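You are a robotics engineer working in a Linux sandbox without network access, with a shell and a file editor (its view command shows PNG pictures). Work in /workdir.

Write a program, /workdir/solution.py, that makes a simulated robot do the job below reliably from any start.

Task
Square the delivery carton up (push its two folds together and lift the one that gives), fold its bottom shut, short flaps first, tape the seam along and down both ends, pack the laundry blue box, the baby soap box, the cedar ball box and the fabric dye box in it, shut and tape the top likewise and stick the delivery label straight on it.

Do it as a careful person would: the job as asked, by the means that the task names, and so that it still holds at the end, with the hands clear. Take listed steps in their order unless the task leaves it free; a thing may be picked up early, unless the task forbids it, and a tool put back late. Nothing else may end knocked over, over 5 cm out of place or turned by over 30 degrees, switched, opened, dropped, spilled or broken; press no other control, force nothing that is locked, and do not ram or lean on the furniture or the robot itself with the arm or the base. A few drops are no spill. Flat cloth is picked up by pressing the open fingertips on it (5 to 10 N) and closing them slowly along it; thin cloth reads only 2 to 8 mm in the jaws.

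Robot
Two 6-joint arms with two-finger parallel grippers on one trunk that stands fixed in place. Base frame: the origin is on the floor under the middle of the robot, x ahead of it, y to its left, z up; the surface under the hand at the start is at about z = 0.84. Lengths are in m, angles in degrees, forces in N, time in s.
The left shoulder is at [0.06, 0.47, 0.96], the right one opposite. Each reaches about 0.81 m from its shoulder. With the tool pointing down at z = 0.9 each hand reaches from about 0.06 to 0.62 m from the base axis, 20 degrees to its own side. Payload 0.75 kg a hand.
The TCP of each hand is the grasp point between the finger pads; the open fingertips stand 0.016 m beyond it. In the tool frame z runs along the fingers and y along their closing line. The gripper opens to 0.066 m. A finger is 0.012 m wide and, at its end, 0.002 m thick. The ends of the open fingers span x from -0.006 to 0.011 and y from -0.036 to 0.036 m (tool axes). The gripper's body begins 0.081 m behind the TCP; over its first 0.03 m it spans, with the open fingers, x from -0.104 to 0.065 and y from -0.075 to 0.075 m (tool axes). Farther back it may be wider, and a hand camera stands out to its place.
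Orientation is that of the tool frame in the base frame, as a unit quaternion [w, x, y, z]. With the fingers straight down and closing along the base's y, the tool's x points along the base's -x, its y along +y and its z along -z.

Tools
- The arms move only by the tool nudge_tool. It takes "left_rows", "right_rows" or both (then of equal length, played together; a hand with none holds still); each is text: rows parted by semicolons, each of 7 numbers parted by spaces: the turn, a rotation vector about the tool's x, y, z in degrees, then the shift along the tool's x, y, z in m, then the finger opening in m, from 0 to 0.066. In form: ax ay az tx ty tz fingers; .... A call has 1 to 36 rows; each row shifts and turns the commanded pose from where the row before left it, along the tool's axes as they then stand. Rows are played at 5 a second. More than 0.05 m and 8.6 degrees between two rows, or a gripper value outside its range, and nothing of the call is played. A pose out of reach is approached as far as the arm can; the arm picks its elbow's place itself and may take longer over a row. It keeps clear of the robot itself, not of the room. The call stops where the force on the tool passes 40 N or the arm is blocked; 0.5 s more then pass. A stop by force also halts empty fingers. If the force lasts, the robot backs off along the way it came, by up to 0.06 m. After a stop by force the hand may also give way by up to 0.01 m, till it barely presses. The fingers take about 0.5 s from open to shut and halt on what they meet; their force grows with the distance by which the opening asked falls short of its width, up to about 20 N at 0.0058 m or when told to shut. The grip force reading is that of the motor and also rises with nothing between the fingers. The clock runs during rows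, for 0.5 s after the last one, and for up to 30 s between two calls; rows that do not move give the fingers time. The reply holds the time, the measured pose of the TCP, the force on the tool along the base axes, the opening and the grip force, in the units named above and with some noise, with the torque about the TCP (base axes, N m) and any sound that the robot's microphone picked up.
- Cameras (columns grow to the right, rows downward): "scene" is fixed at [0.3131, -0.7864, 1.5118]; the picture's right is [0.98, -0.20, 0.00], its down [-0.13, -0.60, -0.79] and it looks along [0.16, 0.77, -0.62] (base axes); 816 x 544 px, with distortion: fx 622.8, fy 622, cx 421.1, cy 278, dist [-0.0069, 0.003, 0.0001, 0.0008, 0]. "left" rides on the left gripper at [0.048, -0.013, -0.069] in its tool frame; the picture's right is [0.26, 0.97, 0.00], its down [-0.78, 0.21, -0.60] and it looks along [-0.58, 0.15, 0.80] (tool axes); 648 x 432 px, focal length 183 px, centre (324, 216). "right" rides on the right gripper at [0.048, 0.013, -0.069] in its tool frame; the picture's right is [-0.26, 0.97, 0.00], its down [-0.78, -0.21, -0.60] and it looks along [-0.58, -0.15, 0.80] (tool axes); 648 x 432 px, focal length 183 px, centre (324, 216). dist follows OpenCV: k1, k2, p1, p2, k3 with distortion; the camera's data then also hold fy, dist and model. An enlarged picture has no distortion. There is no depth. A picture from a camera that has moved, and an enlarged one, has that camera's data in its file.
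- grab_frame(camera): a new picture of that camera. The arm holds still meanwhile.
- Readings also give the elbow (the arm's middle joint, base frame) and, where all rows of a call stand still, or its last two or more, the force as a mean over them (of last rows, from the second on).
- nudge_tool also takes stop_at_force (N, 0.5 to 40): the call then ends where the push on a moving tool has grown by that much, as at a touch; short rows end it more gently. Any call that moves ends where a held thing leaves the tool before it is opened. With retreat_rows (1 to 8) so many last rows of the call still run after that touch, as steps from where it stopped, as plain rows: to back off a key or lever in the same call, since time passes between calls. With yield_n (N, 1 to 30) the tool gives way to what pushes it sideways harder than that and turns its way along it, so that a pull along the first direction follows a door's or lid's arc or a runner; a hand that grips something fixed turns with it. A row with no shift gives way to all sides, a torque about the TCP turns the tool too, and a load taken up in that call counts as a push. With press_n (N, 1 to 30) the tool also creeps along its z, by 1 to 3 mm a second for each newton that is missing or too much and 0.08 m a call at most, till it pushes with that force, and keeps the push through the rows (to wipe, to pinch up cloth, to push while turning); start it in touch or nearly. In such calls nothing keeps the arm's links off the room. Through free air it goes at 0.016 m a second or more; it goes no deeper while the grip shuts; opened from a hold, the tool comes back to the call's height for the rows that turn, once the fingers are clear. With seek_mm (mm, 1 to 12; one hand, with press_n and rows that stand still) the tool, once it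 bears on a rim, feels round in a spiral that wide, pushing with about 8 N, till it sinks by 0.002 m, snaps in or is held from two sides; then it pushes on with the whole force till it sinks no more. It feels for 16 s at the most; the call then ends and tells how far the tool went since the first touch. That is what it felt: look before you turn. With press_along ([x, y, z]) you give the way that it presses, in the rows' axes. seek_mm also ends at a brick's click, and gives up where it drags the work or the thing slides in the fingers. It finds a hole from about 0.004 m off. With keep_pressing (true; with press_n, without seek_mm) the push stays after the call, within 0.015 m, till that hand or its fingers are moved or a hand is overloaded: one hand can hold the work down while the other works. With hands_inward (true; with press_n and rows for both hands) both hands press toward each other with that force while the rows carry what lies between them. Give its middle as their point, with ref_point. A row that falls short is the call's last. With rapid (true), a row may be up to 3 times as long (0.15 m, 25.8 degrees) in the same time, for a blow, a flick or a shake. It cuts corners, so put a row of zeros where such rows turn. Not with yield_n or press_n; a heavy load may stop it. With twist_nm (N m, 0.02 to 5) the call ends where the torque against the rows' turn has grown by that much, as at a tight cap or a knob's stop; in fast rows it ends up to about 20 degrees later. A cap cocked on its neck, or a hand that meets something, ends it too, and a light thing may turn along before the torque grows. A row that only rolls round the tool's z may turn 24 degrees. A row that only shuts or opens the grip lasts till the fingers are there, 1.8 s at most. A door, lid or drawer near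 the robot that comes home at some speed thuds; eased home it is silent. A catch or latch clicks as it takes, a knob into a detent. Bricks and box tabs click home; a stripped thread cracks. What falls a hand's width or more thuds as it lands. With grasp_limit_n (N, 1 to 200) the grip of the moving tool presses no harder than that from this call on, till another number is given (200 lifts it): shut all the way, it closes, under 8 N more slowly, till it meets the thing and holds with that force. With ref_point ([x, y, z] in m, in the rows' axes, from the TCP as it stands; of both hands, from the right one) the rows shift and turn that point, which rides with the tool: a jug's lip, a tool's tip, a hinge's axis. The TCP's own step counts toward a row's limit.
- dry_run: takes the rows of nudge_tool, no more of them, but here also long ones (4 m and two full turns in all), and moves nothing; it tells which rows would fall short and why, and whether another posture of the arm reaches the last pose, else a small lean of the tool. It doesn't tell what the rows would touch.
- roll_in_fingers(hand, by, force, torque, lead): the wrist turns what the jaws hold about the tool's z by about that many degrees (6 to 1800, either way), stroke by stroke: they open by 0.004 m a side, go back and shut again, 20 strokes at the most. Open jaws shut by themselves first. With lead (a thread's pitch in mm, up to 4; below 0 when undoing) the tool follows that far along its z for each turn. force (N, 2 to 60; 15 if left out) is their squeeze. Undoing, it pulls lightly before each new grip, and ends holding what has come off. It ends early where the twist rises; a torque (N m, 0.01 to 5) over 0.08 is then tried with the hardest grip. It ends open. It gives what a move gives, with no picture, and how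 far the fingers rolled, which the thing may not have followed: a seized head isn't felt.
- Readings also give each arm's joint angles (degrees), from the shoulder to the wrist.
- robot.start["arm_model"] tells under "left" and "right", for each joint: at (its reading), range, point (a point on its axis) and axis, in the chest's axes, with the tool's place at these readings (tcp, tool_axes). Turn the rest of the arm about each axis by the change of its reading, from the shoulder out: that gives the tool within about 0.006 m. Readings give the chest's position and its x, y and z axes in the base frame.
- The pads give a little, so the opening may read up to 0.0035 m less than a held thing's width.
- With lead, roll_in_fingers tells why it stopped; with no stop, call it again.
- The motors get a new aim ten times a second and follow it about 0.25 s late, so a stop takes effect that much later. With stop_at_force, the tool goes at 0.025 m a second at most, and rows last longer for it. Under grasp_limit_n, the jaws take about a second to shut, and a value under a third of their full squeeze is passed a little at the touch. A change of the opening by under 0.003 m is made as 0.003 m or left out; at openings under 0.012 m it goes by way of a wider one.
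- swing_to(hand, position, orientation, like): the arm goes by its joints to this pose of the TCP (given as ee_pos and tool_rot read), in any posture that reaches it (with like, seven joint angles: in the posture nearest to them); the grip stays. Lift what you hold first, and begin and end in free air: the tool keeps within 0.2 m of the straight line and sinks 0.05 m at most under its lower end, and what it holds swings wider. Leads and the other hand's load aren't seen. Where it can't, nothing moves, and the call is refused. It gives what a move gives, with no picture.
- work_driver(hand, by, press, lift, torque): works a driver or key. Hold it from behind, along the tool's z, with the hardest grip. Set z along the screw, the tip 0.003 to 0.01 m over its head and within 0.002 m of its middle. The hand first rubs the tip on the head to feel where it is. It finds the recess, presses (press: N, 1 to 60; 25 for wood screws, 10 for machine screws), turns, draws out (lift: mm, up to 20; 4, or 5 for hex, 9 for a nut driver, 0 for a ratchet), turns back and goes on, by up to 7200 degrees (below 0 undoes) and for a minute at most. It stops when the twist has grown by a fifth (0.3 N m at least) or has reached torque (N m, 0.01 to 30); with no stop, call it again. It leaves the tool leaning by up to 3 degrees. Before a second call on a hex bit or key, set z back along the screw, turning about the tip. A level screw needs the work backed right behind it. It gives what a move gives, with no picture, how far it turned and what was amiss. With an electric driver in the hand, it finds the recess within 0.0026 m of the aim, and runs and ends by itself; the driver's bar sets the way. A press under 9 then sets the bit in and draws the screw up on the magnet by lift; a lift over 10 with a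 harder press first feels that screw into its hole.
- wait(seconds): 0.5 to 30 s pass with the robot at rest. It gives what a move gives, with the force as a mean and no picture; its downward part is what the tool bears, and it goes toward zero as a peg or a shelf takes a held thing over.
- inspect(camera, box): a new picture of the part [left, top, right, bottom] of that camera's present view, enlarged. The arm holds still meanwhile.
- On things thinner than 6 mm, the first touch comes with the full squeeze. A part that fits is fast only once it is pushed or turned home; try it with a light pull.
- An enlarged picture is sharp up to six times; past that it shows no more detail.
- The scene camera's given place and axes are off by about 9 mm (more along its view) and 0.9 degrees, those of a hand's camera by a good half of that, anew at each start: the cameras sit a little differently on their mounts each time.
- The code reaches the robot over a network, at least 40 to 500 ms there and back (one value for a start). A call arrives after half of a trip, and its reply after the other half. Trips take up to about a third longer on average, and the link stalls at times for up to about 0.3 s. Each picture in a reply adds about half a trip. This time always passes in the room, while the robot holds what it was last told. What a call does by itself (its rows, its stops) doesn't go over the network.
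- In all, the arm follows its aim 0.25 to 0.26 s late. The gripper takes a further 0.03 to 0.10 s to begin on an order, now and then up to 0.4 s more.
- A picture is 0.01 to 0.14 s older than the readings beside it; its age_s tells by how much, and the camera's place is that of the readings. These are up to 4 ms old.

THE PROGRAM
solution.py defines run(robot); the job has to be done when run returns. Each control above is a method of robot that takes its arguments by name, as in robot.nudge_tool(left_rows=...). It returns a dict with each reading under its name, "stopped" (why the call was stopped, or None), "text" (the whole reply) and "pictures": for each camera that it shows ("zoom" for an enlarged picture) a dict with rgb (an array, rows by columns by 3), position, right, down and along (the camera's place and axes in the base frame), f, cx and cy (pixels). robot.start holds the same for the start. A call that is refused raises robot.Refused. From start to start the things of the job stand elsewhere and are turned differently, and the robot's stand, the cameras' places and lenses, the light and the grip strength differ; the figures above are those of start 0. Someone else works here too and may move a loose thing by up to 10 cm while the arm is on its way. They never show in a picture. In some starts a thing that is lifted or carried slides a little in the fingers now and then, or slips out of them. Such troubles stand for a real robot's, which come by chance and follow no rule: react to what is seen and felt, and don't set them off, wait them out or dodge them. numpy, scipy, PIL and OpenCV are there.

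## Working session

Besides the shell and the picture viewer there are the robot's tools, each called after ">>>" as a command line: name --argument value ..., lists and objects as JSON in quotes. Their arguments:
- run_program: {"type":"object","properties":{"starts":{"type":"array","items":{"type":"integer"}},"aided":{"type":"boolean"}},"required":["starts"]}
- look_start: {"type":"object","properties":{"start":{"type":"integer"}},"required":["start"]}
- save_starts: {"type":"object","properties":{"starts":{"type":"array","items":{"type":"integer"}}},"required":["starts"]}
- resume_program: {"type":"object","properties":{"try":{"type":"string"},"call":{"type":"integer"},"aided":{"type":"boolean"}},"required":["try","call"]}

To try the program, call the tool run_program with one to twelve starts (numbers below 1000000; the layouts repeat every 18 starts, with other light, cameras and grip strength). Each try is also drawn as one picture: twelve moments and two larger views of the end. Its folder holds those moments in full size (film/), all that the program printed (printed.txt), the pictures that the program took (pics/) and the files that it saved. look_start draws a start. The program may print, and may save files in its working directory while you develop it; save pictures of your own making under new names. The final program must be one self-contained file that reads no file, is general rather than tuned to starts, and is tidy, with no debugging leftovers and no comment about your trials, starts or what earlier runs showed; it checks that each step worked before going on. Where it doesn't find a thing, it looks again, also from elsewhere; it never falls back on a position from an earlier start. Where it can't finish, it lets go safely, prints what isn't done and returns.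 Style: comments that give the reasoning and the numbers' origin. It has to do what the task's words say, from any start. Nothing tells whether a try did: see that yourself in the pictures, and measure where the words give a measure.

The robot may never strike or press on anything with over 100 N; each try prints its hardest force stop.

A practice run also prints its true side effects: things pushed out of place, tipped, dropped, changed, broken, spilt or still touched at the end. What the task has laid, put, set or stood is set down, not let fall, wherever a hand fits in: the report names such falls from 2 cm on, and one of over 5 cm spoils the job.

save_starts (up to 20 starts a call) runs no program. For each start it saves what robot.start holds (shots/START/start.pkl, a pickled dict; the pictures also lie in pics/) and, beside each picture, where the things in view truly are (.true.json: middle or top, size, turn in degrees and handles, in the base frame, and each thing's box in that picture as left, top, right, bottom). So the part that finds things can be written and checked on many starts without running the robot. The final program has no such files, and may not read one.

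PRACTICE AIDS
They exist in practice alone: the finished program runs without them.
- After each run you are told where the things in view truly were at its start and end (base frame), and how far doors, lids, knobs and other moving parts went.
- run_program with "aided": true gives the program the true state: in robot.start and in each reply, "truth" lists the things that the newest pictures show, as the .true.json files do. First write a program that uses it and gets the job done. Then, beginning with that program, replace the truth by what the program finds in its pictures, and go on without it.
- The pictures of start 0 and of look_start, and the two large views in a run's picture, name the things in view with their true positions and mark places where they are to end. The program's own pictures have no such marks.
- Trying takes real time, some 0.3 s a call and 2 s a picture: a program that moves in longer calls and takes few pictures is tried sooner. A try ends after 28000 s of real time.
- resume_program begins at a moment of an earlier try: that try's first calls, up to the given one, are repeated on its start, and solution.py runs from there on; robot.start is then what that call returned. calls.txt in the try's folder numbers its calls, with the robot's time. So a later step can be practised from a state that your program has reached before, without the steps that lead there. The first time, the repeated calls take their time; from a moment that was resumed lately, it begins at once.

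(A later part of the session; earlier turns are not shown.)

>>> run_program --starts '[40,50,39,46,47,53,38,36]' --aided true

```text
start 40: the program ran to its end; ended at 1519 s after 986 calls; force stops 2, the hardest at 40 N; side effects: none; picture: runs/118_start40/film.png
truly, at the start (base frame, m): laundry blue box middle [0.535, 0.15, 0.869], turned -90.0 degrees; delivery carton inside top [0.5, -0.165, 0.918], turned -90.0 degrees; baby soap box middle [0.535, 0.04, 0.868], turned -90.0 degrees; cedar ball box middle [0.45, 0.15, 0.87], turned -90.0 degrees; fabric dye box middle [0.45, 0.04, 0.867], turned -90.0 degrees; delivery label middle [0.66, 0.095, 0.926], turned -90.0 degrees; delivery carton left bottom flap middle [0.46, -0.13, 0.848], turned to 0.0 degrees (shut 90.0, open 0.0); delivery carton front bottom flap middle [0.456, -0.165, 0.842], turned to 0.0 degrees (shut 90.0, open 0.0); delivery carton back bottom flap middle [0.456, -0.315, 0.851], turned to 0.0 degrees (shut 90.0, open 0.0); delivery carton left wall middle [0.545, -0.13, 0.848], turned to 2.0 degrees (shut 90.0, open 0.0); delivery carton right bottom flap middle [0.46, -0.35, 0.844], turned to -0.0 degrees (shut 90.0, open 0.0); goods board middle [0.58, 0.095, 0.845], turned -90.0 degrees; delivery carton back wall middle [0.545, -0.315, 0.851], turned to 178.0 degrees (shut 90.0, open 0.0); delivery carton left top flap middle [0.63, -0.13, 0.848], turned to 0.0 degrees (shut 90.0, open 0.0)
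truly, at the end (base frame, m): delivery carton middle [0.379, -0.222, 0.892], turned 131.0 degrees; delivery label middle [0.415, -0.198, 0.945], turned -138.0 degrees; red tape gun middle [0.564, -0.543, 0.88], turned 1.0 degrees; tape gun board middle [0.565, -0.545, 0.845], turned -89.0 degrees; delivery carton left top flap middle [0.482, -0.225, 0.939], turned to 89.8 degrees (shut 90.0, open 0.0); delivery carton front top flap middle [0.408, -0.197, 0.943], turned to 90.1 degrees (shut 90.0, open 0.0); delivery carton left wall middle [0.508, -0.253, 0.892], turned to 87.4 degrees (shut 90.0, open 0.0); delivery carton back top flap middle [0.462, -0.141, 0.943], turned to 90.0 degrees (shut 90.0, open 0.0)
truly, parts that move: delivery carton left bottom flap turns from 90 (shut) to 0 (open) degrees: 0 at the start, 0 to 153.5 on the way, 89.7 at the end; delivery carton front bottom flap turns from 90 (shut) to 0 (open) degrees: 0 at the start, -0.1 to 90.3 on the way, 90.1 at the end; delivery carton back bottom flap turns from 90 (shut) to 0 (open) degrees: 0 at the start, 0 to 90.3 on the way, 90 at the end; delivery carton left wall turns from 90 (shut) to 0 (open) degrees: 2 at the start, 2 to 132.8 on the way, 87.4 at the end; delivery carton right bottom flap turns from 90 (shut) to 0 (open) degrees: -0 at the start, -0 to 153.6 on the way, 89.7 at the end; delivery carton back wall turns from 90 (shut) to 0 (open) degrees: 178 at the start, 47.2 to 178 on the way, 92.6 at the end; delivery carton left top flap turns from 90 (shut) to 0 (open) degrees: 0 at the start, 0 to 111.7 on the way, 89.8 at the end; delivery carton right wall turns from 90 (shut) to 0 (open) degrees: 2 at the start, 2 to 89.9 on the way, 87.4 at the end

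start 50: the program ran to its end; ended at 1091 s after 789 calls; force stops 0; side effects: none; picture: runs/118_start50/film.png
truly, at the start (base frame, m): delivery carton middle [0.495, -0.165, 0.842], turned -90.0 degrees; laundry blue box middle [0.485, 0.143, 0.869], turned -91.0 degrees; delivery carton inside top [0.45, -0.165, 0.918], turned -90.0 degrees; baby soap box middle [0.483, 0.033, 0.868], turned -91.0 degrees; cedar ball box middle [0.4, 0.145, 0.87], turned -91.0 degrees; fabric dye box middle [0.398, 0.035, 0.867], turned -91.0 degrees; delivery label middle [0.609, 0.086, 0.926], turned -91.0 degrees; delivery carton left bottom flap middle [0.41, -0.13, 0.848], turned to 0.0 degrees (shut 90.0, open 0.0); delivery carton front bottom flap middle [0.406, -0.165, 0.842], turned to 0.0 degrees (shut 90.0, open 0.0); delivery carton left wall middle [0.495, -0.13, 0.848], turned to 2.0 degrees (shut 90.0, open 0.0); delivery carton back bottom flap middle [0.406, -0.315, 0.851], turned to 0.0 degrees (shut 90.0, open 0.0); delivery carton back wall middle [0.495, -0.315, 0.851], turned to 178.0 degrees (shut 90.0, open 0.0); delivery carton left top flap middle [0.58, -0.13, 0.848], turned to 0.0 degrees (shut 90.0, open 0.0); delivery carton front top flap middle [0.584, -0.165, 0.842], turned to 0.0 degrees (shut 90.0, open 0.0); goods board middle [0.529, 0.088, 0.845], turned -91.0 degrees; delivery carton back top flap middle [0.584, -0.315, 0.851], turned to 0.0 degrees (shut 90.0, open 0.0)
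truly, at the end (base frame, m): delivery carton middle [0.328, -0.226, 0.892], turned 132.0 degrees; delivery label middle [0.358, -0.199, 0.945], turned -138.0 degrees; red tape gun middle [0.513, -0.515, 0.88], turned 2.0 degrees; tape gun board middle [0.52, -0.519, 0.845], turned -90.0 degrees; delivery carton left wall middle [0.458, -0.256, 0.892], turned to 87.4 degrees (shut 90.0, open 0.0); delivery carton front top flap middle [0.356, -0.201, 0.943], turned to 90.2 degrees (shut 90.0, open 0.0); delivery carton back top flap middle [0.41, -0.144, 0.943], turned to 90.1 degrees (shut 90.0, open 0.0)
truly, parts that move: delivery carton left bottom flap turns from 90 (shut) to 0 (open) degrees: 0 at the start, 0 to 154.7 on the way, 89.7 at the end; delivery carton front bottom flap turns from 90 (shut) to 0 (open) degrees: 0 at the start, -0.2 to 90.4 on the way, 90 at the end; delivery carton left wall turns from 90 (shut) to 0 (open) degrees: 2 at the start, 2 to 132.7 on the way, 87.4 at the end; delivery carton back bottom flap turns from 90 (shut) to 0 (open) degrees: 0 at the start, 0 to 90.4 on the way, 90 at the end; delivery carton back wall turns from 90 (shut) to 0 (open) degrees: 178 at the start, 47.3 to 178 on the way, 92.6 at the end; delivery carton left top flap turns from 90 (shut) to 0 (open) degrees: 0 at the start, 0 to 109.4 on the way, 89.9 at the end; delivery carton front top flap turns from 90 (shut) to 0 (open) degrees: 0 at the start, -63.4 to 90.3 on the way, 90.2 at the end; delivery carton back top flap turns from 90 (shut) to 0 (open) degrees: 0 at the start, -66.5 to 90.5 on the way, 90.1 at the end

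start 39: the program ran to its end; ended at 1465 s after 859 calls; force stops 1, the hardest at 40 N; side effects: none; picture: runs/118_start39/film.png
truly, at the start (base frame, m): delivery carton middle [0.445, -0.015, 0.842], turned -90.0 degrees; laundry blue box middle [0.438, 0.288, 0.869], turned -90.0 degrees; delivery carton inside top [0.4, -0.015, 0.918], turned -90.0 degrees; baby soap box middle [0.439, 0.178, 0.868], turned -90.0 degrees; cedar ball box middle [0.353, 0.287, 0.87], turned -90.0 degrees; fabric dye box middle [0.354, 0.177, 0.867], turned -90.0 degrees; delivery label middle [0.564, 0.233, 0.926], turned -90.0 degrees; delivery carton front bottom flap middle [0.356, -0.015, 0.842], turned to 0.0 degrees (shut 90.0, open 0.0); delivery carton back bottom flap middle [0.356, -0.165, 0.851], turned to 0.0 degrees (shut 90.0, open 0.0); delivery carton left bottom flap middle [0.36, 0.02, 0.848], turned to 0.0 degrees (shut 90.0, open 0.0); delivery carton right bottom flap middle [0.36, -0.2, 0.844], turned to -0.0 degrees (shut 90.0, open 0.0); delivery carton left wall middle [0.445, 0.02, 0.848], turned to 2.0 degrees (shut 90.0, open 0.0); delivery carton back wall middle [0.445, -0.165, 0.851], turned to 178.0 degrees (shut 90.0, open 0.0); delivery carton right wall middle [0.445, -0.2, 0.844], turned to 2.0 degrees (shut 90.0, open 0.0); goods board middle [0.484, 0.233, 0.845], turned -90.0 degrees; delivery carton front top flap middle [0.534, -0.015, 0.842], turned to 0.0 degrees (shut 90.0, open 0.0)
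truly, at the end (base frame, m): delivery carton middle [0.281, -0.153, 0.892], turned 135.0 degrees; delivery label middle [0.312, -0.123, 0.945], turned -134.0 degrees; red tape gun middle [0.473, -0.381, 0.88], turned 2.0 degrees; tape gun board middle [0.477, -0.387, 0.845], turned -89.0 degrees; goods board middle [0.484, 0.233, 0.845], turned -90.0 degrees; delivery carton left top flap middle [0.384, -0.149, 0.939], turned to 89.8 degrees (shut 90.0, open 0.0); delivery carton left wall middle [0.412, -0.175, 0.892], turned to 87.5 degrees (shut 90.0, open 0.0); label feeder middle [0.59, 0.233, 0.888], turned -90.0 degrees
truly, parts that move: delivery carton front bottom flap turns from 90 (shut) to 0 (open) degrees: 0 at the start, -0.4 to 90.4 on the way, 90 at the end; delivery carton back bottom flap turns from 90 (shut) to 0 (open) degrees: 0 at the start, 0 to 90.4 on the way, 90 at the end; delivery carton left bottom flap turns from 90 (shut) to 0 (open) degrees: 0 at the start, 0 to 154.9 on the way, 89.7 at the end; delivery carton right bottom flap turns from 90 (shut) to 0 (open) degrees: -0 at the start, -0 to 154.6 on the way, 89.8 at the end; delivery carton left wall turns from 90 (shut) to 0 (open) degrees: 2 at the start, 2 to 134.1 on the way, 87.5 at the end; delivery carton back wall turns from 90 (shut) to 0 (open) degrees: 178 at the start, 45.9 to 178 on the way, 92.5 at the end; delivery carton right wall turns from 90 (shut) to 0 (open) degrees: 2 at the start, 2 to 134.1 on the way, 87.5 at the end; delivery carton front top flap turns from 90 (shut) to 0 (open) degrees: 0 at the start, -61.7 to 90.3 on the way, 90.1 at the end

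start 46: the program ran to its end; ended at 1470 s after 933 calls; force stops 0; side effects: none; picture: runs/118_start46/film.png
truly, at the start (base frame, m): laundry blue box middle [0.485, 0.25, 0.869], turned -90.0 degrees; delivery carton inside top [0.45, -0.065, 0.918], turned -90.0 degrees; baby soap box middle [0.485, 0.14, 0.868], turned -90.0 degrees; cedar ball box middle [0.4, 0.25, 0.87], turned -90.0 degrees; fabric dye box middle [0.4, 0.14, 0.867], turned -90.0 degrees; delivery label middle [0.61, 0.195, 0.926], turned -90.0 degrees; delivery carton front bottom flap middle [0.406, -0.065, 0.842], turned to 0.0 degrees (shut 90.0, open 0.0); delivery carton left bottom flap middle [0.41, -0.03, 0.848], turned to 0.0 degrees (shut 90.0, open 0.0); delivery carton back bottom flap middle [0.406, -0.215, 0.851], turned to 0.0 degrees (shut 90.0, open 0.0); goods board middle [0.53, 0.195, 0.845], turned -90.0 degrees; delivery carton right bottom flap middle [0.41, -0.25, 0.844], turned to -0.0 degrees (shut 90.0, open 0.0); delivery carton left wall middle [0.495, -0.03, 0.848], turned to 2.0 degrees (shut 90.0, open 0.0); delivery carton back wall middle [0.495, -0.215, 0.851], turned to 178.0 degrees (shut 90.0, open 0.0); label feeder middle [0.636, 0.195, 0.888], turned -90.0 degrees; delivery carton right wall middle [0.495, -0.25, 0.844], turned to 2.0 degrees (shut 90.0, open 0.0); delivery carton left top flap middle [0.58, -0.03, 0.848], turned to 0.0 degrees (shut 90.0, open 0.0)
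truly, at the end (base frame, m): delivery carton middle [0.336, -0.185, 0.892], turned 127.0 degrees; delivery label middle [0.371, -0.159, 0.945], turned -141.0 degrees; red tape gun middle [0.512, -0.437, 0.88], turned -3.0 degrees; tape gun board middle [0.516, -0.441, 0.845], turned -95.0 degrees; delivery carton left top flap middle [0.438, -0.195, 0.939], turned to 89.8 degrees (shut 90.0, open 0.0); delivery carton left wall middle [0.463, -0.224, 0.892], turned to 87.4 degrees (shut 90.0, open 0.0); delivery carton front top flap middle [0.366, -0.161, 0.943], turned to 90.1 degrees (shut 90.0, open 0.0)
truly, parts that move: delivery carton front bottom flap turns from 90 (shut) to 0 (open) degrees: 0 at the start, -0.1 to 90.4 on the way, 90 at the end; delivery carton left bottom flap turns from 90 (shut) to 0 (open) degrees: 0 at the start, 0 to 157.3 on the way, 89.7 at the end; delivery carton back bottom flap turns from 90 (shut) to 0 (open) degrees: 0 at the start, 0 to 90.4 on the way, 90 at the end; delivery carton right bottom flap turns from 90 (shut) to 0 (open) degrees: -0 at the start, -0 to 156.7 on the way, 89.7 at the end; delivery carton left wall turns from 90 (shut) to 0 (open) degrees: 2 at the start, 2 to 132.8 on the way, 87.4 at the end; delivery carton back wall turns from 90 (shut) to 0 (open) degrees: 178 at the start, 47.2 to 178 on the way, 92.6 at the end; delivery carton right wall turns from 90 (shut) to 0 (open) degrees: 2 at the start, 2 to 132.8 on the way, 87.4 at the end; delivery carton left top flap turns from 90 (shut) to 0 (open) degrees: 0 at the start, 0 to 111.7 on the way, 89.8 at the end

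start 47: the program ran to its end; ended at 1166 s after 738 calls; force stops 0; side effects: none; picture: runs/118_start47/film.png
truly, at the start (base frame, m): laundry blue box middle [0.431, 0.24, 0.869], turned -92.0 degrees; delivery carton inside top [0.399, -0.066, 0.918], turned -90.0 degrees; baby soap box middle [0.428, 0.13, 0.868], turned -92.0 degrees; cedar ball box middle [0.346, 0.242, 0.87], turned -92.0 degrees; fabric dye box middle [0.343, 0.132, 0.867], turned -92.0 degrees; delivery label middle [0.554, 0.181, 0.926], turned -92.0 degrees; delivery carton front bottom flap middle [0.355, -0.066, 0.842], turned to 0.0 degrees (shut 90.0, open 0.0); delivery carton left bottom flap middle [0.359, -0.031, 0.848], turned to 0.0 degrees (shut 90.0, open 0.0); delivery carton back bottom flap middle [0.354, -0.216, 0.851], turned to 0.0 degrees (shut 90.0, open 0.0); delivery carton right bottom flap middle [0.357, -0.251, 0.844], turned to -0.0 degrees (shut 90.0, open 0.0); delivery carton left wall middle [0.444, -0.032, 0.848], turned to 2.0 degrees (shut 90.0, open 0.0); delivery carton back wall middle [0.442, -0.217, 0.851], turned to 178.0 degrees (shut 90.0, open 0.0); goods board middle [0.474, 0.183, 0.845], turned -92.0 degrees; delivery carton right wall middle [0.442, -0.252, 0.844], turned to 2.0 degrees (shut 90.0, open 0.0); delivery carton left top flap middle [0.529, -0.032, 0.848], turned to 0.0 degrees (shut 90.0, open 0.0); delivery carton front top flap middle [0.533, -0.067, 0.842], turned to 0.0 degrees (shut 90.0, open 0.0)
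truly, at the end (base frame, m): delivery carton middle [0.28, -0.17, 0.892], turned 133.0 degrees; delivery label middle [0.314, -0.145, 0.945], turned -136.0 degrees; red tape gun middle [0.473, -0.436, 0.88], turned -1.0 degrees; tape gun board middle [0.475, -0.439, 0.845], turned -92.0 degrees; delivery carton left wall middle [0.41, -0.196, 0.892], turned to 87.4 degrees (shut 90.0, open 0.0); delivery carton front top flap middle [0.307, -0.144, 0.943], turned to 90.2 degrees (shut 90.0, open 0.0)
truly, parts that move: delivery carton front bottom flap turns from 90 (shut) to 0 (open) degrees: 0 at the start, -0.1 to 90.4 on the way, 90 at the end; delivery carton left bottom flap turns from 90 (shut) to 0 (open) degrees: 0 at the start, 0 to 153.1 on the way, 89.7 at the end; delivery carton back bottom flap turns from 90 (shut) to 0 (open) degrees: 0 at the start, 0 to 90.4 on the way, 90 at the end; delivery carton right bottom flap turns from 90 (shut) to 0 (open) degrees: -0 at the start, -0 to 151.8 on the way, 89.7 at the end; delivery carton left wall turns from 90 (shut) to 0 (open) degrees: 2 at the start, 2 to 132.5 on the way, 87.4 at the end; delivery carton back wall turns from 90 (shut) to 0 (open) degrees: 178 at the start, 47.5 to 178 on the way, 92.6 at the end; delivery carton right wall turns from 90 (shut) to 0 (open) degrees: 2 at the start, 2 to 132.5 on the way, 87.4 at the end; delivery carton left top flap turns from 90 (shut) to 0 (open) degrees: 0 at the start, 0 to 111.2 on the way, 89.9 at the end

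start 53: the program ran to its end; ended at 1386 s after 828 calls; force stops 0; side effects: none; picture: runs/118_start53/film.png
truly, at the start (base frame, m): laundry blue box middle [0.435, 0.2, 0.869], turned -90.0 degrees; delivery carton inside top [0.4, -0.115, 0.918], turned -90.0 degrees; baby soap box middle [0.435, 0.09, 0.868], turned -90.0 degrees; cedar ball box middle [0.35, 0.2, 0.87], turned -90.0 degrees; fabric dye box middle [0.35, 0.09, 0.867], turned -90.0 degrees; delivery label middle [0.56, 0.145, 0.926], turned -90.0 degrees; delivery carton front bottom flap middle [0.356, -0.115, 0.842], turned to 0.0 degrees (shut 90.0, open 0.0); delivery carton back bottom flap middle [0.356, -0.265, 0.851], turned to 0.0 degrees (shut 90.0, open 0.0); delivery carton left bottom flap middle [0.36, -0.08, 0.848], turned to 0.0 degrees (shut 90.0, open 0.0); delivery carton back wall middle [0.445, -0.265, 0.851], turned to 178.0 degrees (shut 90.0, open 0.0); delivery carton left wall middle [0.445, -0.08, 0.848], turned to 2.0 degrees (shut 90.0, open 0.0); goods board middle [0.48, 0.145, 0.845], turned -90.0 degrees; delivery carton front top flap middle [0.534, -0.115, 0.842], turned to 0.0 degrees (shut 90.0, open 0.0); delivery carton left top flap middle [0.53, -0.08, 0.848], turned to 0.0 degrees (shut 90.0, open 0.0); delivery carton back top flap middle [0.534, -0.265, 0.851], turned to 0.0 degrees (shut 90.0, open 0.0); label feeder middle [0.586, 0.145, 0.888], turned -90.0 degrees
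truly, at the end (base frame, m): delivery carton middle [0.279, -0.17, 0.892], turned 135.0 degrees; delivery label middle [0.312, -0.142, 0.945], turned -135.0 degrees; red tape gun middle [0.473, -0.49, 0.88], turned -2.0 degrees; tape gun board middle [0.476, -0.492, 0.845], turned -92.0 degrees; delivery carton left wall middle [0.411, -0.194, 0.892], turned to 88.2 degrees (shut 90.0, open 0.0); delivery carton left top flap middle [0.383, -0.168, 0.939], turned to 89.8 degrees (shut 90.0, open 0.0); delivery carton front top flap middle [0.307, -0.143, 0.943], turned to 90.1 degrees (shut 90.0, open 0.0)
truly, parts that move: delivery carton front bottom flap turns from 90 (shut) to 0 (open) degrees: 0 at the start, -0.1 to 90.4 on the way, 90.1 at the end; delivery carton back bottom flap turns from 90 (shut) to 0 (open) degrees: 0 at the start, 0 to 90.4 on the way, 90 at the end; delivery carton left bottom flap turns from 90 (shut) to 0 (open) degrees: 0 at the start, 0 to 152.5 on the way, 89.7 at the end; delivery carton back wall turns from 90 (shut) to 0 (open) degrees: 178 at the start, 47.4 to 178 on the way, 91.8 at the end; delivery carton left wall turns from 90 (shut) to 0 (open) degrees: 2 at the start, 2 to 132.6 on the way, 88.2 at the end; delivery carton front top flap turns from 90 (shut) to 0 (open) degrees: 0 at the start, -60.4 to 90.3 on the way, 90.1 at the end; delivery carton left top flap turns from 90 (shut) to 0 (open) degrees: 0 at the start, 0 to 109.3 on the way, 89.8 at the end; delivery carton back top flap turns from 90 (shut) to 0 (open) degrees: 0 at the start, -70.4 to 90.6 on the way, 90.1 at the end

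start 38: the program ran to its end; ended at 1090 s after 764 calls; force stops 0; side effects: none; picture: runs/118_start38/film.png
truly, at the start (base frame, m): laundry blue box middle [0.489, 0.25, 0.869], turned -90.0 degrees; delivery carton inside top [0.45, -0.065, 0.918], turned -90.0 degrees; baby soap box middle [0.489, 0.14, 0.868], turned -90.0 degrees; cedar ball box middle [0.404, 0.25, 0.87], turned -90.0 degrees; fabric dye box middle [0.404, 0.14, 0.867], turned -90.0 degrees; delivery label middle [0.614, 0.195, 0.926], turned -90.0 degrees; delivery carton left bottom flap middle [0.41, -0.03, 0.848], turned to 0.0 degrees (shut 90.0, open 0.0); delivery carton front bottom flap middle [0.406, -0.065, 0.842], turned to 0.0 degrees (shut 90.0, open 0.0); delivery carton back bottom flap middle [0.406, -0.215, 0.851], turned to 0.0 degrees (shut 90.0, open 0.0); delivery carton left wall middle [0.495, -0.03, 0.848], turned to 2.0 degrees (shut 90.0, open 0.0); delivery carton right bottom flap middle [0.41, -0.25, 0.844], turned to -0.0 degrees (shut 90.0, open 0.0); delivery carton back wall middle [0.495, -0.215, 0.851], turned to 178.0 degrees (shut 90.0, open 0.0); delivery carton right wall middle [0.495, -0.25, 0.844], turned to 2.0 degrees (shut 90.0, open 0.0); delivery carton left top flap middle [0.58, -0.03, 0.848], turned to 0.0 degrees (shut 90.0, open 0.0); delivery carton front top flap middle [0.584, -0.065, 0.842], turned to 0.0 degrees (shut 90.0, open 0.0); goods board middle [0.534, 0.195, 0.845], turned -90.0 degrees
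truly, at the end (base frame, m): delivery carton middle [0.331, -0.181, 0.892], turned 134.0 degrees; delivery label middle [0.364, -0.156, 0.945], turned -135.0 degrees; red tape gun middle [0.52, -0.413, 0.88], turned -1.0 degrees; tape gun board middle [0.524, -0.419, 0.845], turned -92.0 degrees; delivery carton left top flap middle [0.435, -0.18, 0.939], turned to 89.8 degrees (shut 90.0, open 0.0); delivery carton left wall middle [0.463, -0.207, 0.892], turned to 88.5 degrees (shut 90.0, open 0.0); delivery carton front top flap middle [0.358, -0.155, 0.943], turned to 90.1 degrees (shut 90.0, open 0.0)
truly, parts that move: delivery carton left bottom flap turns from 90 (shut) to 0 (open) degrees: 0 at the start, 0 to 151.9 on the way, 89.7 at the end; delivery carton front bottom flap turns from 90 (shut) to 0 (open) degrees: 0 at the start, -0.1 to 90.4 on the way, 90 at the end; delivery carton back bottom flap turns from 90 (shut) to 0 (open) degrees: 0 at the start, 0 to 90.4 on the way, 90.1 at the end; delivery carton left wall turns from 90 (shut) to 0 (open) degrees: 2 at the start, 2 to 132.8 on the way, 88.5 at the end; delivery carton right bottom flap turns from 90 (shut) to 0 (open) degrees: -0 at the start, -0 to 151.5 on the way, 89.7 at the end; delivery carton back wall turns from 90 (shut) to 0 (open) degrees: 178 at the start, 47.2 to 178 on the way, 91.5 at the end; delivery carton right wall turns from 90 (shut) to 0 (open) degrees: 2 at the start, 2 to 132.8 on the way, 88.5 at the end; delivery carton left top flap turns from 90 (shut) to 0 (open) degrees: 0 at the start, 0 to 110.4 on the way, 89.8 at the end

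start 36: the program ran to its end; ended at 1168 s after 739 calls; force stops 0; side effects: none; picture: runs/118_start36/film.png
truly, at the start (base frame, m): laundry blue box middle [0.439, 0.193, 0.869], turned -89.0 degrees; delivery carton inside top [0.4, -0.115, 0.918], turned -90.0 degrees; baby soap box middle [0.442, 0.083, 0.868], turned -89.0 degrees; cedar ball box middle [0.354, 0.191, 0.87], turned -89.0 degrees; fabric dye box middle [0.357, 0.081, 0.867], turned -89.0 degrees; delivery label middle [0.566, 0.141, 0.926], turned -89.0 degrees; delivery carton front bottom flap middle [0.356, -0.115, 0.842], turned to 0.0 degrees (shut 90.0, open 0.0); delivery carton left bottom flap middle [0.36, -0.08, 0.848], turned to 0.0 degrees (shut 90.0, open 0.0); delivery carton back bottom flap middle [0.356, -0.265, 0.851], turned to 0.0 degrees (shut 90.0, open 0.0); delivery carton right bottom flap middle [0.36, -0.3, 0.844], turned to -0.0 degrees (shut 90.0, open 0.0); delivery carton left wall middle [0.445, -0.08, 0.848], turned to 2.0 degrees (shut 90.0, open 0.0); delivery carton back wall middle [0.445, -0.265, 0.851], turned to 178.0 degrees (shut 90.0, open 0.0); delivery carton right wall middle [0.445, -0.3, 0.844], turned to 2.0 degrees (shut 90.0, open 0.0); delivery carton left top flap middle [0.53, -0.08, 0.848], turned to 0.0 degrees (shut 90.0, open 0.0); delivery carton front top flap middle [0.534, -0.115, 0.842], turned to 0.0 degrees (shut 90.0, open 0.0); delivery carton back top flap middle [0.534, -0.265, 0.851], turned to 0.0 degrees (shut 90.0, open 0.0)
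truly, at the end (base frame, m): delivery carton middle [0.279, -0.173, 0.892], turned 134.0 degrees; delivery label middle [0.311, -0.145, 0.945], turned -134.0 degrees; red tape gun middle [0.458, -0.47, 0.88], turned 5.0 degrees; tape gun board middle [0.463, -0.473, 0.845], turned -86.0 degrees; delivery carton left top flap middle [0.383, -0.171, 0.939], turned to 89.8 degrees (shut 90.0, open 0.0); delivery carton left wall middle [0.41, -0.198, 0.892], turned to 88.3 degrees (shut 90.0, open 0.0); delivery carton front top flap middle [0.306, -0.146, 0.943], turned to 90.1 degrees (shut 90.0, open 0.0)
truly, parts that move: delivery carton front bottom flap turns from 90 (shut) to 0 (open) degrees: 0 at the start, -0.1 to 90.4 on the way, 90 at the end; delivery carton left bottom flap turns from 90 (shut) to 0 (open) degrees: 0 at the start, 0 to 158.2 on the way, 89.7 at the end; delivery carton back bottom flap turns from 90 (shut) to 0 (open) degrees: 0 at the start, 0 to 90.4 on the way, 90 at the end; delivery carton right bottom flap turns from 90 (shut) to 0 (open) degrees: -0 at the start, -0 to 159.3 on the way, 89.7 at the end; delivery carton left wall turns from 90 (shut) to 0 (open) degrees: 2 at the start, 2 to 133.6 on the way, 88.3 at the end; delivery carton back wall turns from 90 (shut) to 0 (open) degrees: 178 at the start, 46.4 to 178 on the way, 91.7 at the end; delivery carton right wall turns from 90 (shut) to 0 (open) degrees: 2 at the start, 2 to 133.6 on the way, 88.3 at the end; delivery carton left top flap turns from 90 (shut) to 0 (open) degrees: 0 at the start, 0 to 110.3 on the way, 89.8 at the end
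```

```bash
cd /workdir/runs; for r in 118_start*; do echo "--- $r"; grep -hE "^(!|  at call| at call|TROUBLE|tape [-01])" $r/log.txt | cut -c1-150; done
```

```text
--- 118_start36
! crease the short bottom flaps: not yet
tape -1 [17 16 16 14 15 14 14 14 14 14 14 13]
tape 0 [21 20 20 20 20 21 21 21 21 21 21 21 21 21 21 20 20 20]
tape 1 [25 26 24 25 24 25 23 25 23 23 22 24]
tape -1 [12 11 11 11 12 11 11 11 11 11 11 11]
tape 0 [23 20 20 20 20 21 21 21 21 22 21 22 22 22 21 21 20 21]
tape 1 [27 27 27 27 26 28 27 27 27 26 26 26]
--- 118_start38
tape -1 [17 16 16 15 14 15 14 14 13 13 13 13]
tape 0 [23 22 23 23 23 23 23 22 21 21 22 22 21 22 22 22 22 22]
tape 1 [25 25 23 23 24 22 22 23 22 23 23 22]
tape -1 [10 9 9 9 9 10 9 8 8 8 8 8]
tape 0 [23 23 23 23 23 23 23 23 22 22 23 23 23 23 24 23 22 22]
tape 1 [30 28 26 26 27 27 27 27 27 27 27 27]
--- 118_start39
! tape the bottom: a move was stopped: stopped in row 2 (right hand): the force on the tool passed its limit at 40 N (the readings are from after the 
 at call 266 move:306 < roll:184 < press_tape:215 < tape_last_wall:300 < tape:240 < <lambda>:47 < attempt:81
! tape the bottom: not yet
tape -1 [19 17 17 17 16 17 17 16 17 16 18 17]
tape 0 [22 21 21 22 20 21 21 22 21 21 22 22 22 22 23 22 22 22]
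tape 1 [24 24 23 23 23 23 23 22 23 22 22 22]
tape -1 [11 12 9 10 10 9 8 8 10 10 9 9]
tape 0 [23 22 22 22 22 22 22 22 22 22 22 22 22 22 22 22 21 20]
tape 1 [28 25 25 25 26 25 25 26 25 25 25 25]
--- 118_start40
! tape the bottom: a move was stopped: stopped in row 2 (right hand): the force on the tool passed its limit at 40 N (the readings are from after the 
 at call 292 move:306 < roll:184 < press_tape:215 < tape_last_wall:300 < tape:240 < <lambda>:47 < attempt:81
! get clear: a move was stopped: stopped in row 5 (right hand): the force on the tool passed its limit at 40 N (the readings are from after the stop);
 at call 293 move:306 < draw_back:124 < recover:98
! tape the bottom: not yet
tape -1 [16 15 14 14 13 13 12 13 12 13 12 12]
tape 0 [22 21 21 21 21 21 21 21 21 21 21 21 21 21 21 21 21 22]
tape 1 [26 24 23 23 24 23 23 23 23 23 23 24]
! turn the carton over: not yet
! turn the carton over: not yet
tape -1 [10 10 10 10 9 9 9 9 9 9 9 9]
tape 0 [22 22 21 21 21 21 21 21 21 21 21 21 21 21 21 22 21 22]
tape 1 [29 29 28 29 29 29 30 28 29 29 30 30]
--- 118_start46
tape -1 [16 16 16 15 14 13 14 13 12 12 12 13]
tape 0 [23 23 23 23 22 22 22 22 22 22 22 22 22 22 23 23 23 22]
tape 1 [25 24 23 22 22 23 23 22 22 22 22 22]
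tape -1 [11 11 11 10 9 10 9 10 10 10 8 9]
tape 0 [23 23 23 23 23 23 23 22 23 22 23 23 23 23 24 23 24 23]
tape 1 [32 29 29 29 29 29 28 28 28 27 28 27]
--- 118_start47
tape -1 [15 14 15 15 13 14 14 13 14 13 14 12]
tape 0 [21 21 21 21 21 21 20 20 21 21 21 21 21 21 22 22 22 22]
tape 1 [25 25 24 25 24 24 24 24 23 24 23 22]
tape -1 [12 12 11 12 12 11 11 12 11 11 11 11]
tape 0 [22 22 22 22 22 21 21 21 22 21 21 21 21 21 22 21 20 20]
tape 1 [28 27 27 27 26 26 27 26 26 26 26 25]
--- 118_start50
! open the flat carton: not yet
tape -1 [17 15 16 15 14 14 15 13 13 13 12 12]
tape 0 [21 19 18 19 19 20 20 20 21 21 21 21 22 22 22 22 22]
tape 1 [26 25 25 25 24 24 24 24 23 24 24 23]
tape -1 [9 10 9 10 9 8 9 8 9 9 8 8]
tape 0 [22 19 19 20 21 21 21 21 21 21 22 22 21 22 22 22 22 21]
tape 1 [29 28 27 27 27 27 27 27 26 26 27 27]
--- 118_start53
tape -1 [19 17 16 16 15 14 13 14 13 13 13 12]
tape 0 [24 21 21 21 21 21 21 22 28 21 21 21 21 21 22 22 21 21]
tape 1 [24 23 23 23 22 23 23 24 24 24 23 23]
tape -1 [14 13 12 13 13 12 12 12 12 11 11 12]
tape 0 [25 22 22 22 22 22 22 23 23 22 23 23 22 22 22 21 21 20]
tape 1 [27 26 26 25 26 25 26 25 25 26 25 25]
```

```bash
cd /workdir; cat src/a_geom.py; cat src/f_calibrate.py
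```

```text
import itertools
import math
import re

import cv2
import numpy as np
from scipy.ndimage import gaussian_filter1d, map_coordinates
from scipy.optimize import least_squares

# ---------------------------------------------------------------- geometry

X, Y, Z = np.eye(3)
EYE = np.eye(3)


class Trouble(Exception):
    """A step could not be done or did not hold."""


class Stopped(Trouble):
    """The robot ended a move early."""


class Lost(Trouble):
    """A held thing is no longer between the jaws."""


def vec(*values):
    return np.array(values, float)


def norm(v):
    return float(np.linalg.norm(v))


def unit(v):
    return np.asarray(v, float) / norm(v)


def sind(a):
    return math.sin(math.radians(a))


def cosd(a):
    return math.cos(math.radians(a))


def wrap(a, period=360.0):
    return (a + period / 2) % period - period / 2


def heading(v):
    return math.degrees(math.atan2(v[1], v[0]))


def turn(rotvec):
    """Rotation matrix of a rotation vector given in degrees."""
    return cv2.Rodrigues(np.radians(np.asarray(rotvec, float)))[0]


def turn_of(R):
    """Rotation vector of a matrix, in degrees."""
    s = vec(R[2, 1] - R[1, 2], R[0, 2] - R[2, 0], R[1, 0] - R[0, 1]) / 2
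    c = (np.trace(R) - 1) / 2
    if c > -0.9:
        return np.degrees(s * (math.atan2(norm(s), c) / norm(s) if norm(s) > 1e-12 else 1.0))
    return np.degrees(cv2.Rodrigues(R)[0].ravel())


def rot_z(a):
    c, s = cosd(a), sind(a)
    return np.array([[c, -s, 0], [s, c, 0], [0, 0, 1.0]])


def rot_y(a):
    c, s = cosd(a), sind(a)
    return np.array([[c, 0, s], [0, 1.0, 0], [-s, 0, c]])


def rot_x(a):
    c, s = cosd(a), sind(a)
    return np.array([[1.0, 0, 0], [0, c, -s], [0, s, c]])


def from_quat(q):
    s = norm(q[1:])
    return turn(np.asarray(q[1:]) / s * 2 * math.degrees(math.atan2(s, q[0]))) if s > 1e-9 else EYE


def to_quat(R):
    v = turn_of(R)
    a = norm(v)
    return [cosd(a / 2)] + [float(c) for c in v / max(a, 1e-9) * sind(a / 2)]


def aim(azimuth, dip, roll=0.0):
    """Tool axes with the fingers toward `azimuth`, `dip` below level; at roll 0 the jaws close level."""
    return rot_z(azimuth) @ rot_y(90 + dip) @ rot_z(roll)


def axes(z, y):
    """Tool axes with the fingers along z, closing as nearly along y as can be."""
    z = unit(z)
    y = unit(y - z * (y @ z))
    return np.column_stack([np.cross(y, z), y, z])


class Pose:
    """A place p and axes R. `a * b` chains two poses, `a(points)` maps points."""

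    def __init__(self, p=(0, 0, 0), R=EYE):
        self.p, self.R = np.asarray(p, float), R

    def __mul__(self, other):
        return Pose(self.p + self.R @ other.p, self.R @ other.R)

    def __call__(self, points):
        return np.asarray(points, float) @ self.R.T + self.p

    def __add__(self, shift):
        return Pose(self.p + shift, self.R)

    def __sub__(self, shift):
        return Pose(self.p - shift, self.R)

    def inv(self):
        return Pose(-self.R.T @ self.p, self.R.T)

    def ahead(self, distance):
        return self + self.R[:, 2] * distance

    def turned(self, rotvec, about):
        R = turn(rotvec)
        return Pose(about + R @ (self.p - about), R @ self.R)

    def toward(self, other, share):
        return Pose(self.p + (other.p - self.p) * share, self.R @ turn(turn_of(self.R.T @ other.R) * share))


CORNERS = np.array(list(itertools.product((-1, 1), repeat=3)), float)
EDGES = [(a, b) for a in range(8) for b in range(a + 1, 8) if np.abs(CORNERS[a] - CORNERS[b]).sum() == 2]


def block(centre, size, R=EYE):
    """The eight corners of a cuboid; things are modelled as arrays of these."""
    return np.asarray(centre, float) + (CORNERS * np.asarray(size) / 2) @ R.T


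def span(x, y, z):
    return block([np.mean(x), np.mean(y), np.mean(z)], [x[1] - x[0], y[1] - y[0], z[1] - z[0]])


def half_axes(blocks):
    return np.stack([blocks[:, 4] - blocks[:, 0], blocks[:, 2] - blocks[:, 0], blocks[:, 1] - blocks[:, 0]], 1) / 2


def ray_hits(origin, points, blocks, limit=np.inf):
    """Whether each ray from origin through a point meets a block within `limit` times its length."""
    if not len(blocks) or not len(points):
        return np.zeros(len(points), bool)
    E = half_axes(blocks)
    E = E / (E * E).sum(2, keepdims=True)
    start = np.einsum('bij,bj->bi', E, origin - blocks.mean(1))[:, None]
    step = (points - origin) @ E.transpose(0, 2, 1)
    step = np.where(np.abs(step) < 1e-9, 1e-9, step)
    t0, t1 = (-1 - start) / step, (1 - start) / step
    near, far = np.minimum(t0, t1).max(2), np.maximum(t0, t1).min(2)
    return ((near < far) & (far > 0) & (near < limit)).any(0)


def distances(points, blocks):
    """Signed distance of every point from every block: an array of blocks by points."""
    E = half_axes(blocks)
    half = np.linalg.norm(E, axis=2)
    d = np.abs((points[None] - blocks.mean(1)[:, None]) @ (E / half[..., None]).transpose(0, 2, 1)) - half[:, None]
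    return np.linalg.norm(np.maximum(d, 0), axis=2) + np.minimum(d.max(2), 0)
from e_see import *
# ---------------------------------------------------------------- calibration


def on_table(values, height=TABLE):
    return Pose((values[0], values[1], height), rot_z(values[2]))


def flat_blocks(values):
    return lying(on_table(values), 2).blocks()


def tint_of(views, place):
    """The gains for red, green and blue that take a camera's cast out, judged by the flat carton at that place."""
    points = place([(x, y, 0.01) for x in np.linspace(-0.1, 0.1, 9) for y in np.linspace(-0.23, 0.08, 13)])
    found = np.log(np.concatenate([view.sample(view.pixels(points), view.raw)[view.sees(points)] for view in views]) + 4)
    cast = np.median(found - found[:, 1:2], 0) - CARD_TINT if len(found) > 15 else 0 * X
    return np.exp(-np.clip(cast, -0.3, 0.3))


def calibrate(rig, views, place):
    """Find what the joints' readings lack and how the cameras sit, from the outline of the flat carton.

    `place` is roughly where that lies. Returns it better, and for each view the share of the outline that agrees."""
    # Per arm: the joints' zeros are off by about 2 degrees, the camera by half of the scene camera's stated 9 mm and
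    # 0.9 degrees, and the foot by a few millimetres and tenths of a degree.
    spread = np.r_[np.tile([2.0] * 6 + [4.0] * 3 + [0.6] * 3 + [2.5] * 3 + [0.25] * 2, 2), [9.0] * 3, [0.9] * 3, 0.03, 0.03, 5]
    prior = values = np.r_[np.zeros(40), place]

    def settings(values):
        found = {None: (values[34:40],)}
        for arm, own in zip(rig.arms, (values[:17], values[17:34])):
            found[arm] = own[6:12], own[:6], nudged(np.r_[own[12:], 0], arm.shoulder) * arm.drawn
        return found

    def adopt(values):
        rig.mount = values[34:40]
        for arm in rig.arms:
            arm.mount, arm.error, arm.base = settings(values)[arm]
        for camera in rig.tints:
            rig.tints[camera] = tint_of([view for view in views if view.camera == camera], on_table(values[40:]))
        for view in views:
            view.update()

    adopt(values)
    for reach in (None, 20, 10, 5, 3):
        blocks, outlines = flat_blocks(values[40:]), []
        for view in views:
            # At first a camera may be off by so much that the outline has to be searched for.
            seen = blocks if reach else sweep_for([view], blocks, ['card'], 0.064, (-8, -4, 0, 4, 8))[0](blocks)
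            outlines.append(Outline(view, seen, step=0.012).match(['card', 'dark'], reach or 12))

        def misses(values):
            blocks, found = flat_blocks(values[40:]), settings(values)
            return np.concatenate([line.misses(line.on(blocks), line.view.placed(*found[line.view.arm]))
                                   for line in outlines])

        values = solve(misses, values, spread, prior, max(0.5, (reach or 36) / 6))
        adopt(values)
    blocks = flat_blocks(values[40:])
    return values[40:], [(np.abs(line.misses(line.on(blocks))) < 1.3).sum() / max(len(line.at), 25) for line in outlines]


def calibration_postures(arm, target, blocks, count=9):
    """Postures as unlike each other as can be from which the hand's camera sees the target, in a handy order."""
    random, found = np.random.default_rng(0), []
    for _ in range(8000):
        R = aim(random.uniform(-130, 130), random.uniform(10, 100), random.choice([0, 0, 90, -90, 180]) + random.uniform(-30, 30))
        # A camera has a free view along the fingers and a little toward the camera block.
        sight = R @ unit(vec(-0.3, 0, 1) + random.uniform(-0.25, 0.25, 3))
        pose = Pose(target - sight * random.uniform(0.17, 0.4), R)
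        if (len(found) < 200 and sight[2] < -0.5 and TABLE + 0.15 < pose.p[2] < TABLE + 0.33
                and arm.stretch(pose) < REACH - 0.01):
            found += [q for q in arm.postures(pose, 20) if 15 < q[4] < 100 and abs(q[3]) < 120
                      and gap_to(arm, q, blocks) > 0.04]
    if len(found) < 2 * count:
        raise Trouble(f'the {arm.name} hand cannot get a view of the carton')
    scaled = np.array(found) * vec(2, 2, 2, 0.7, 1, 0.7)
    apart = np.linalg.norm(scaled[:, None] - scaled, axis=2)
    chosen = [0]
    while len(chosen) < count:
        chosen.append(apart[:, chosen].min(1).argmax())
    way = [arm.q]
    while chosen:
        chosen.sort(key=lambda index: -np.abs(found[index] - way[-1]).max())
        way.append(found[chosen.pop()])
    return way[1:]
```

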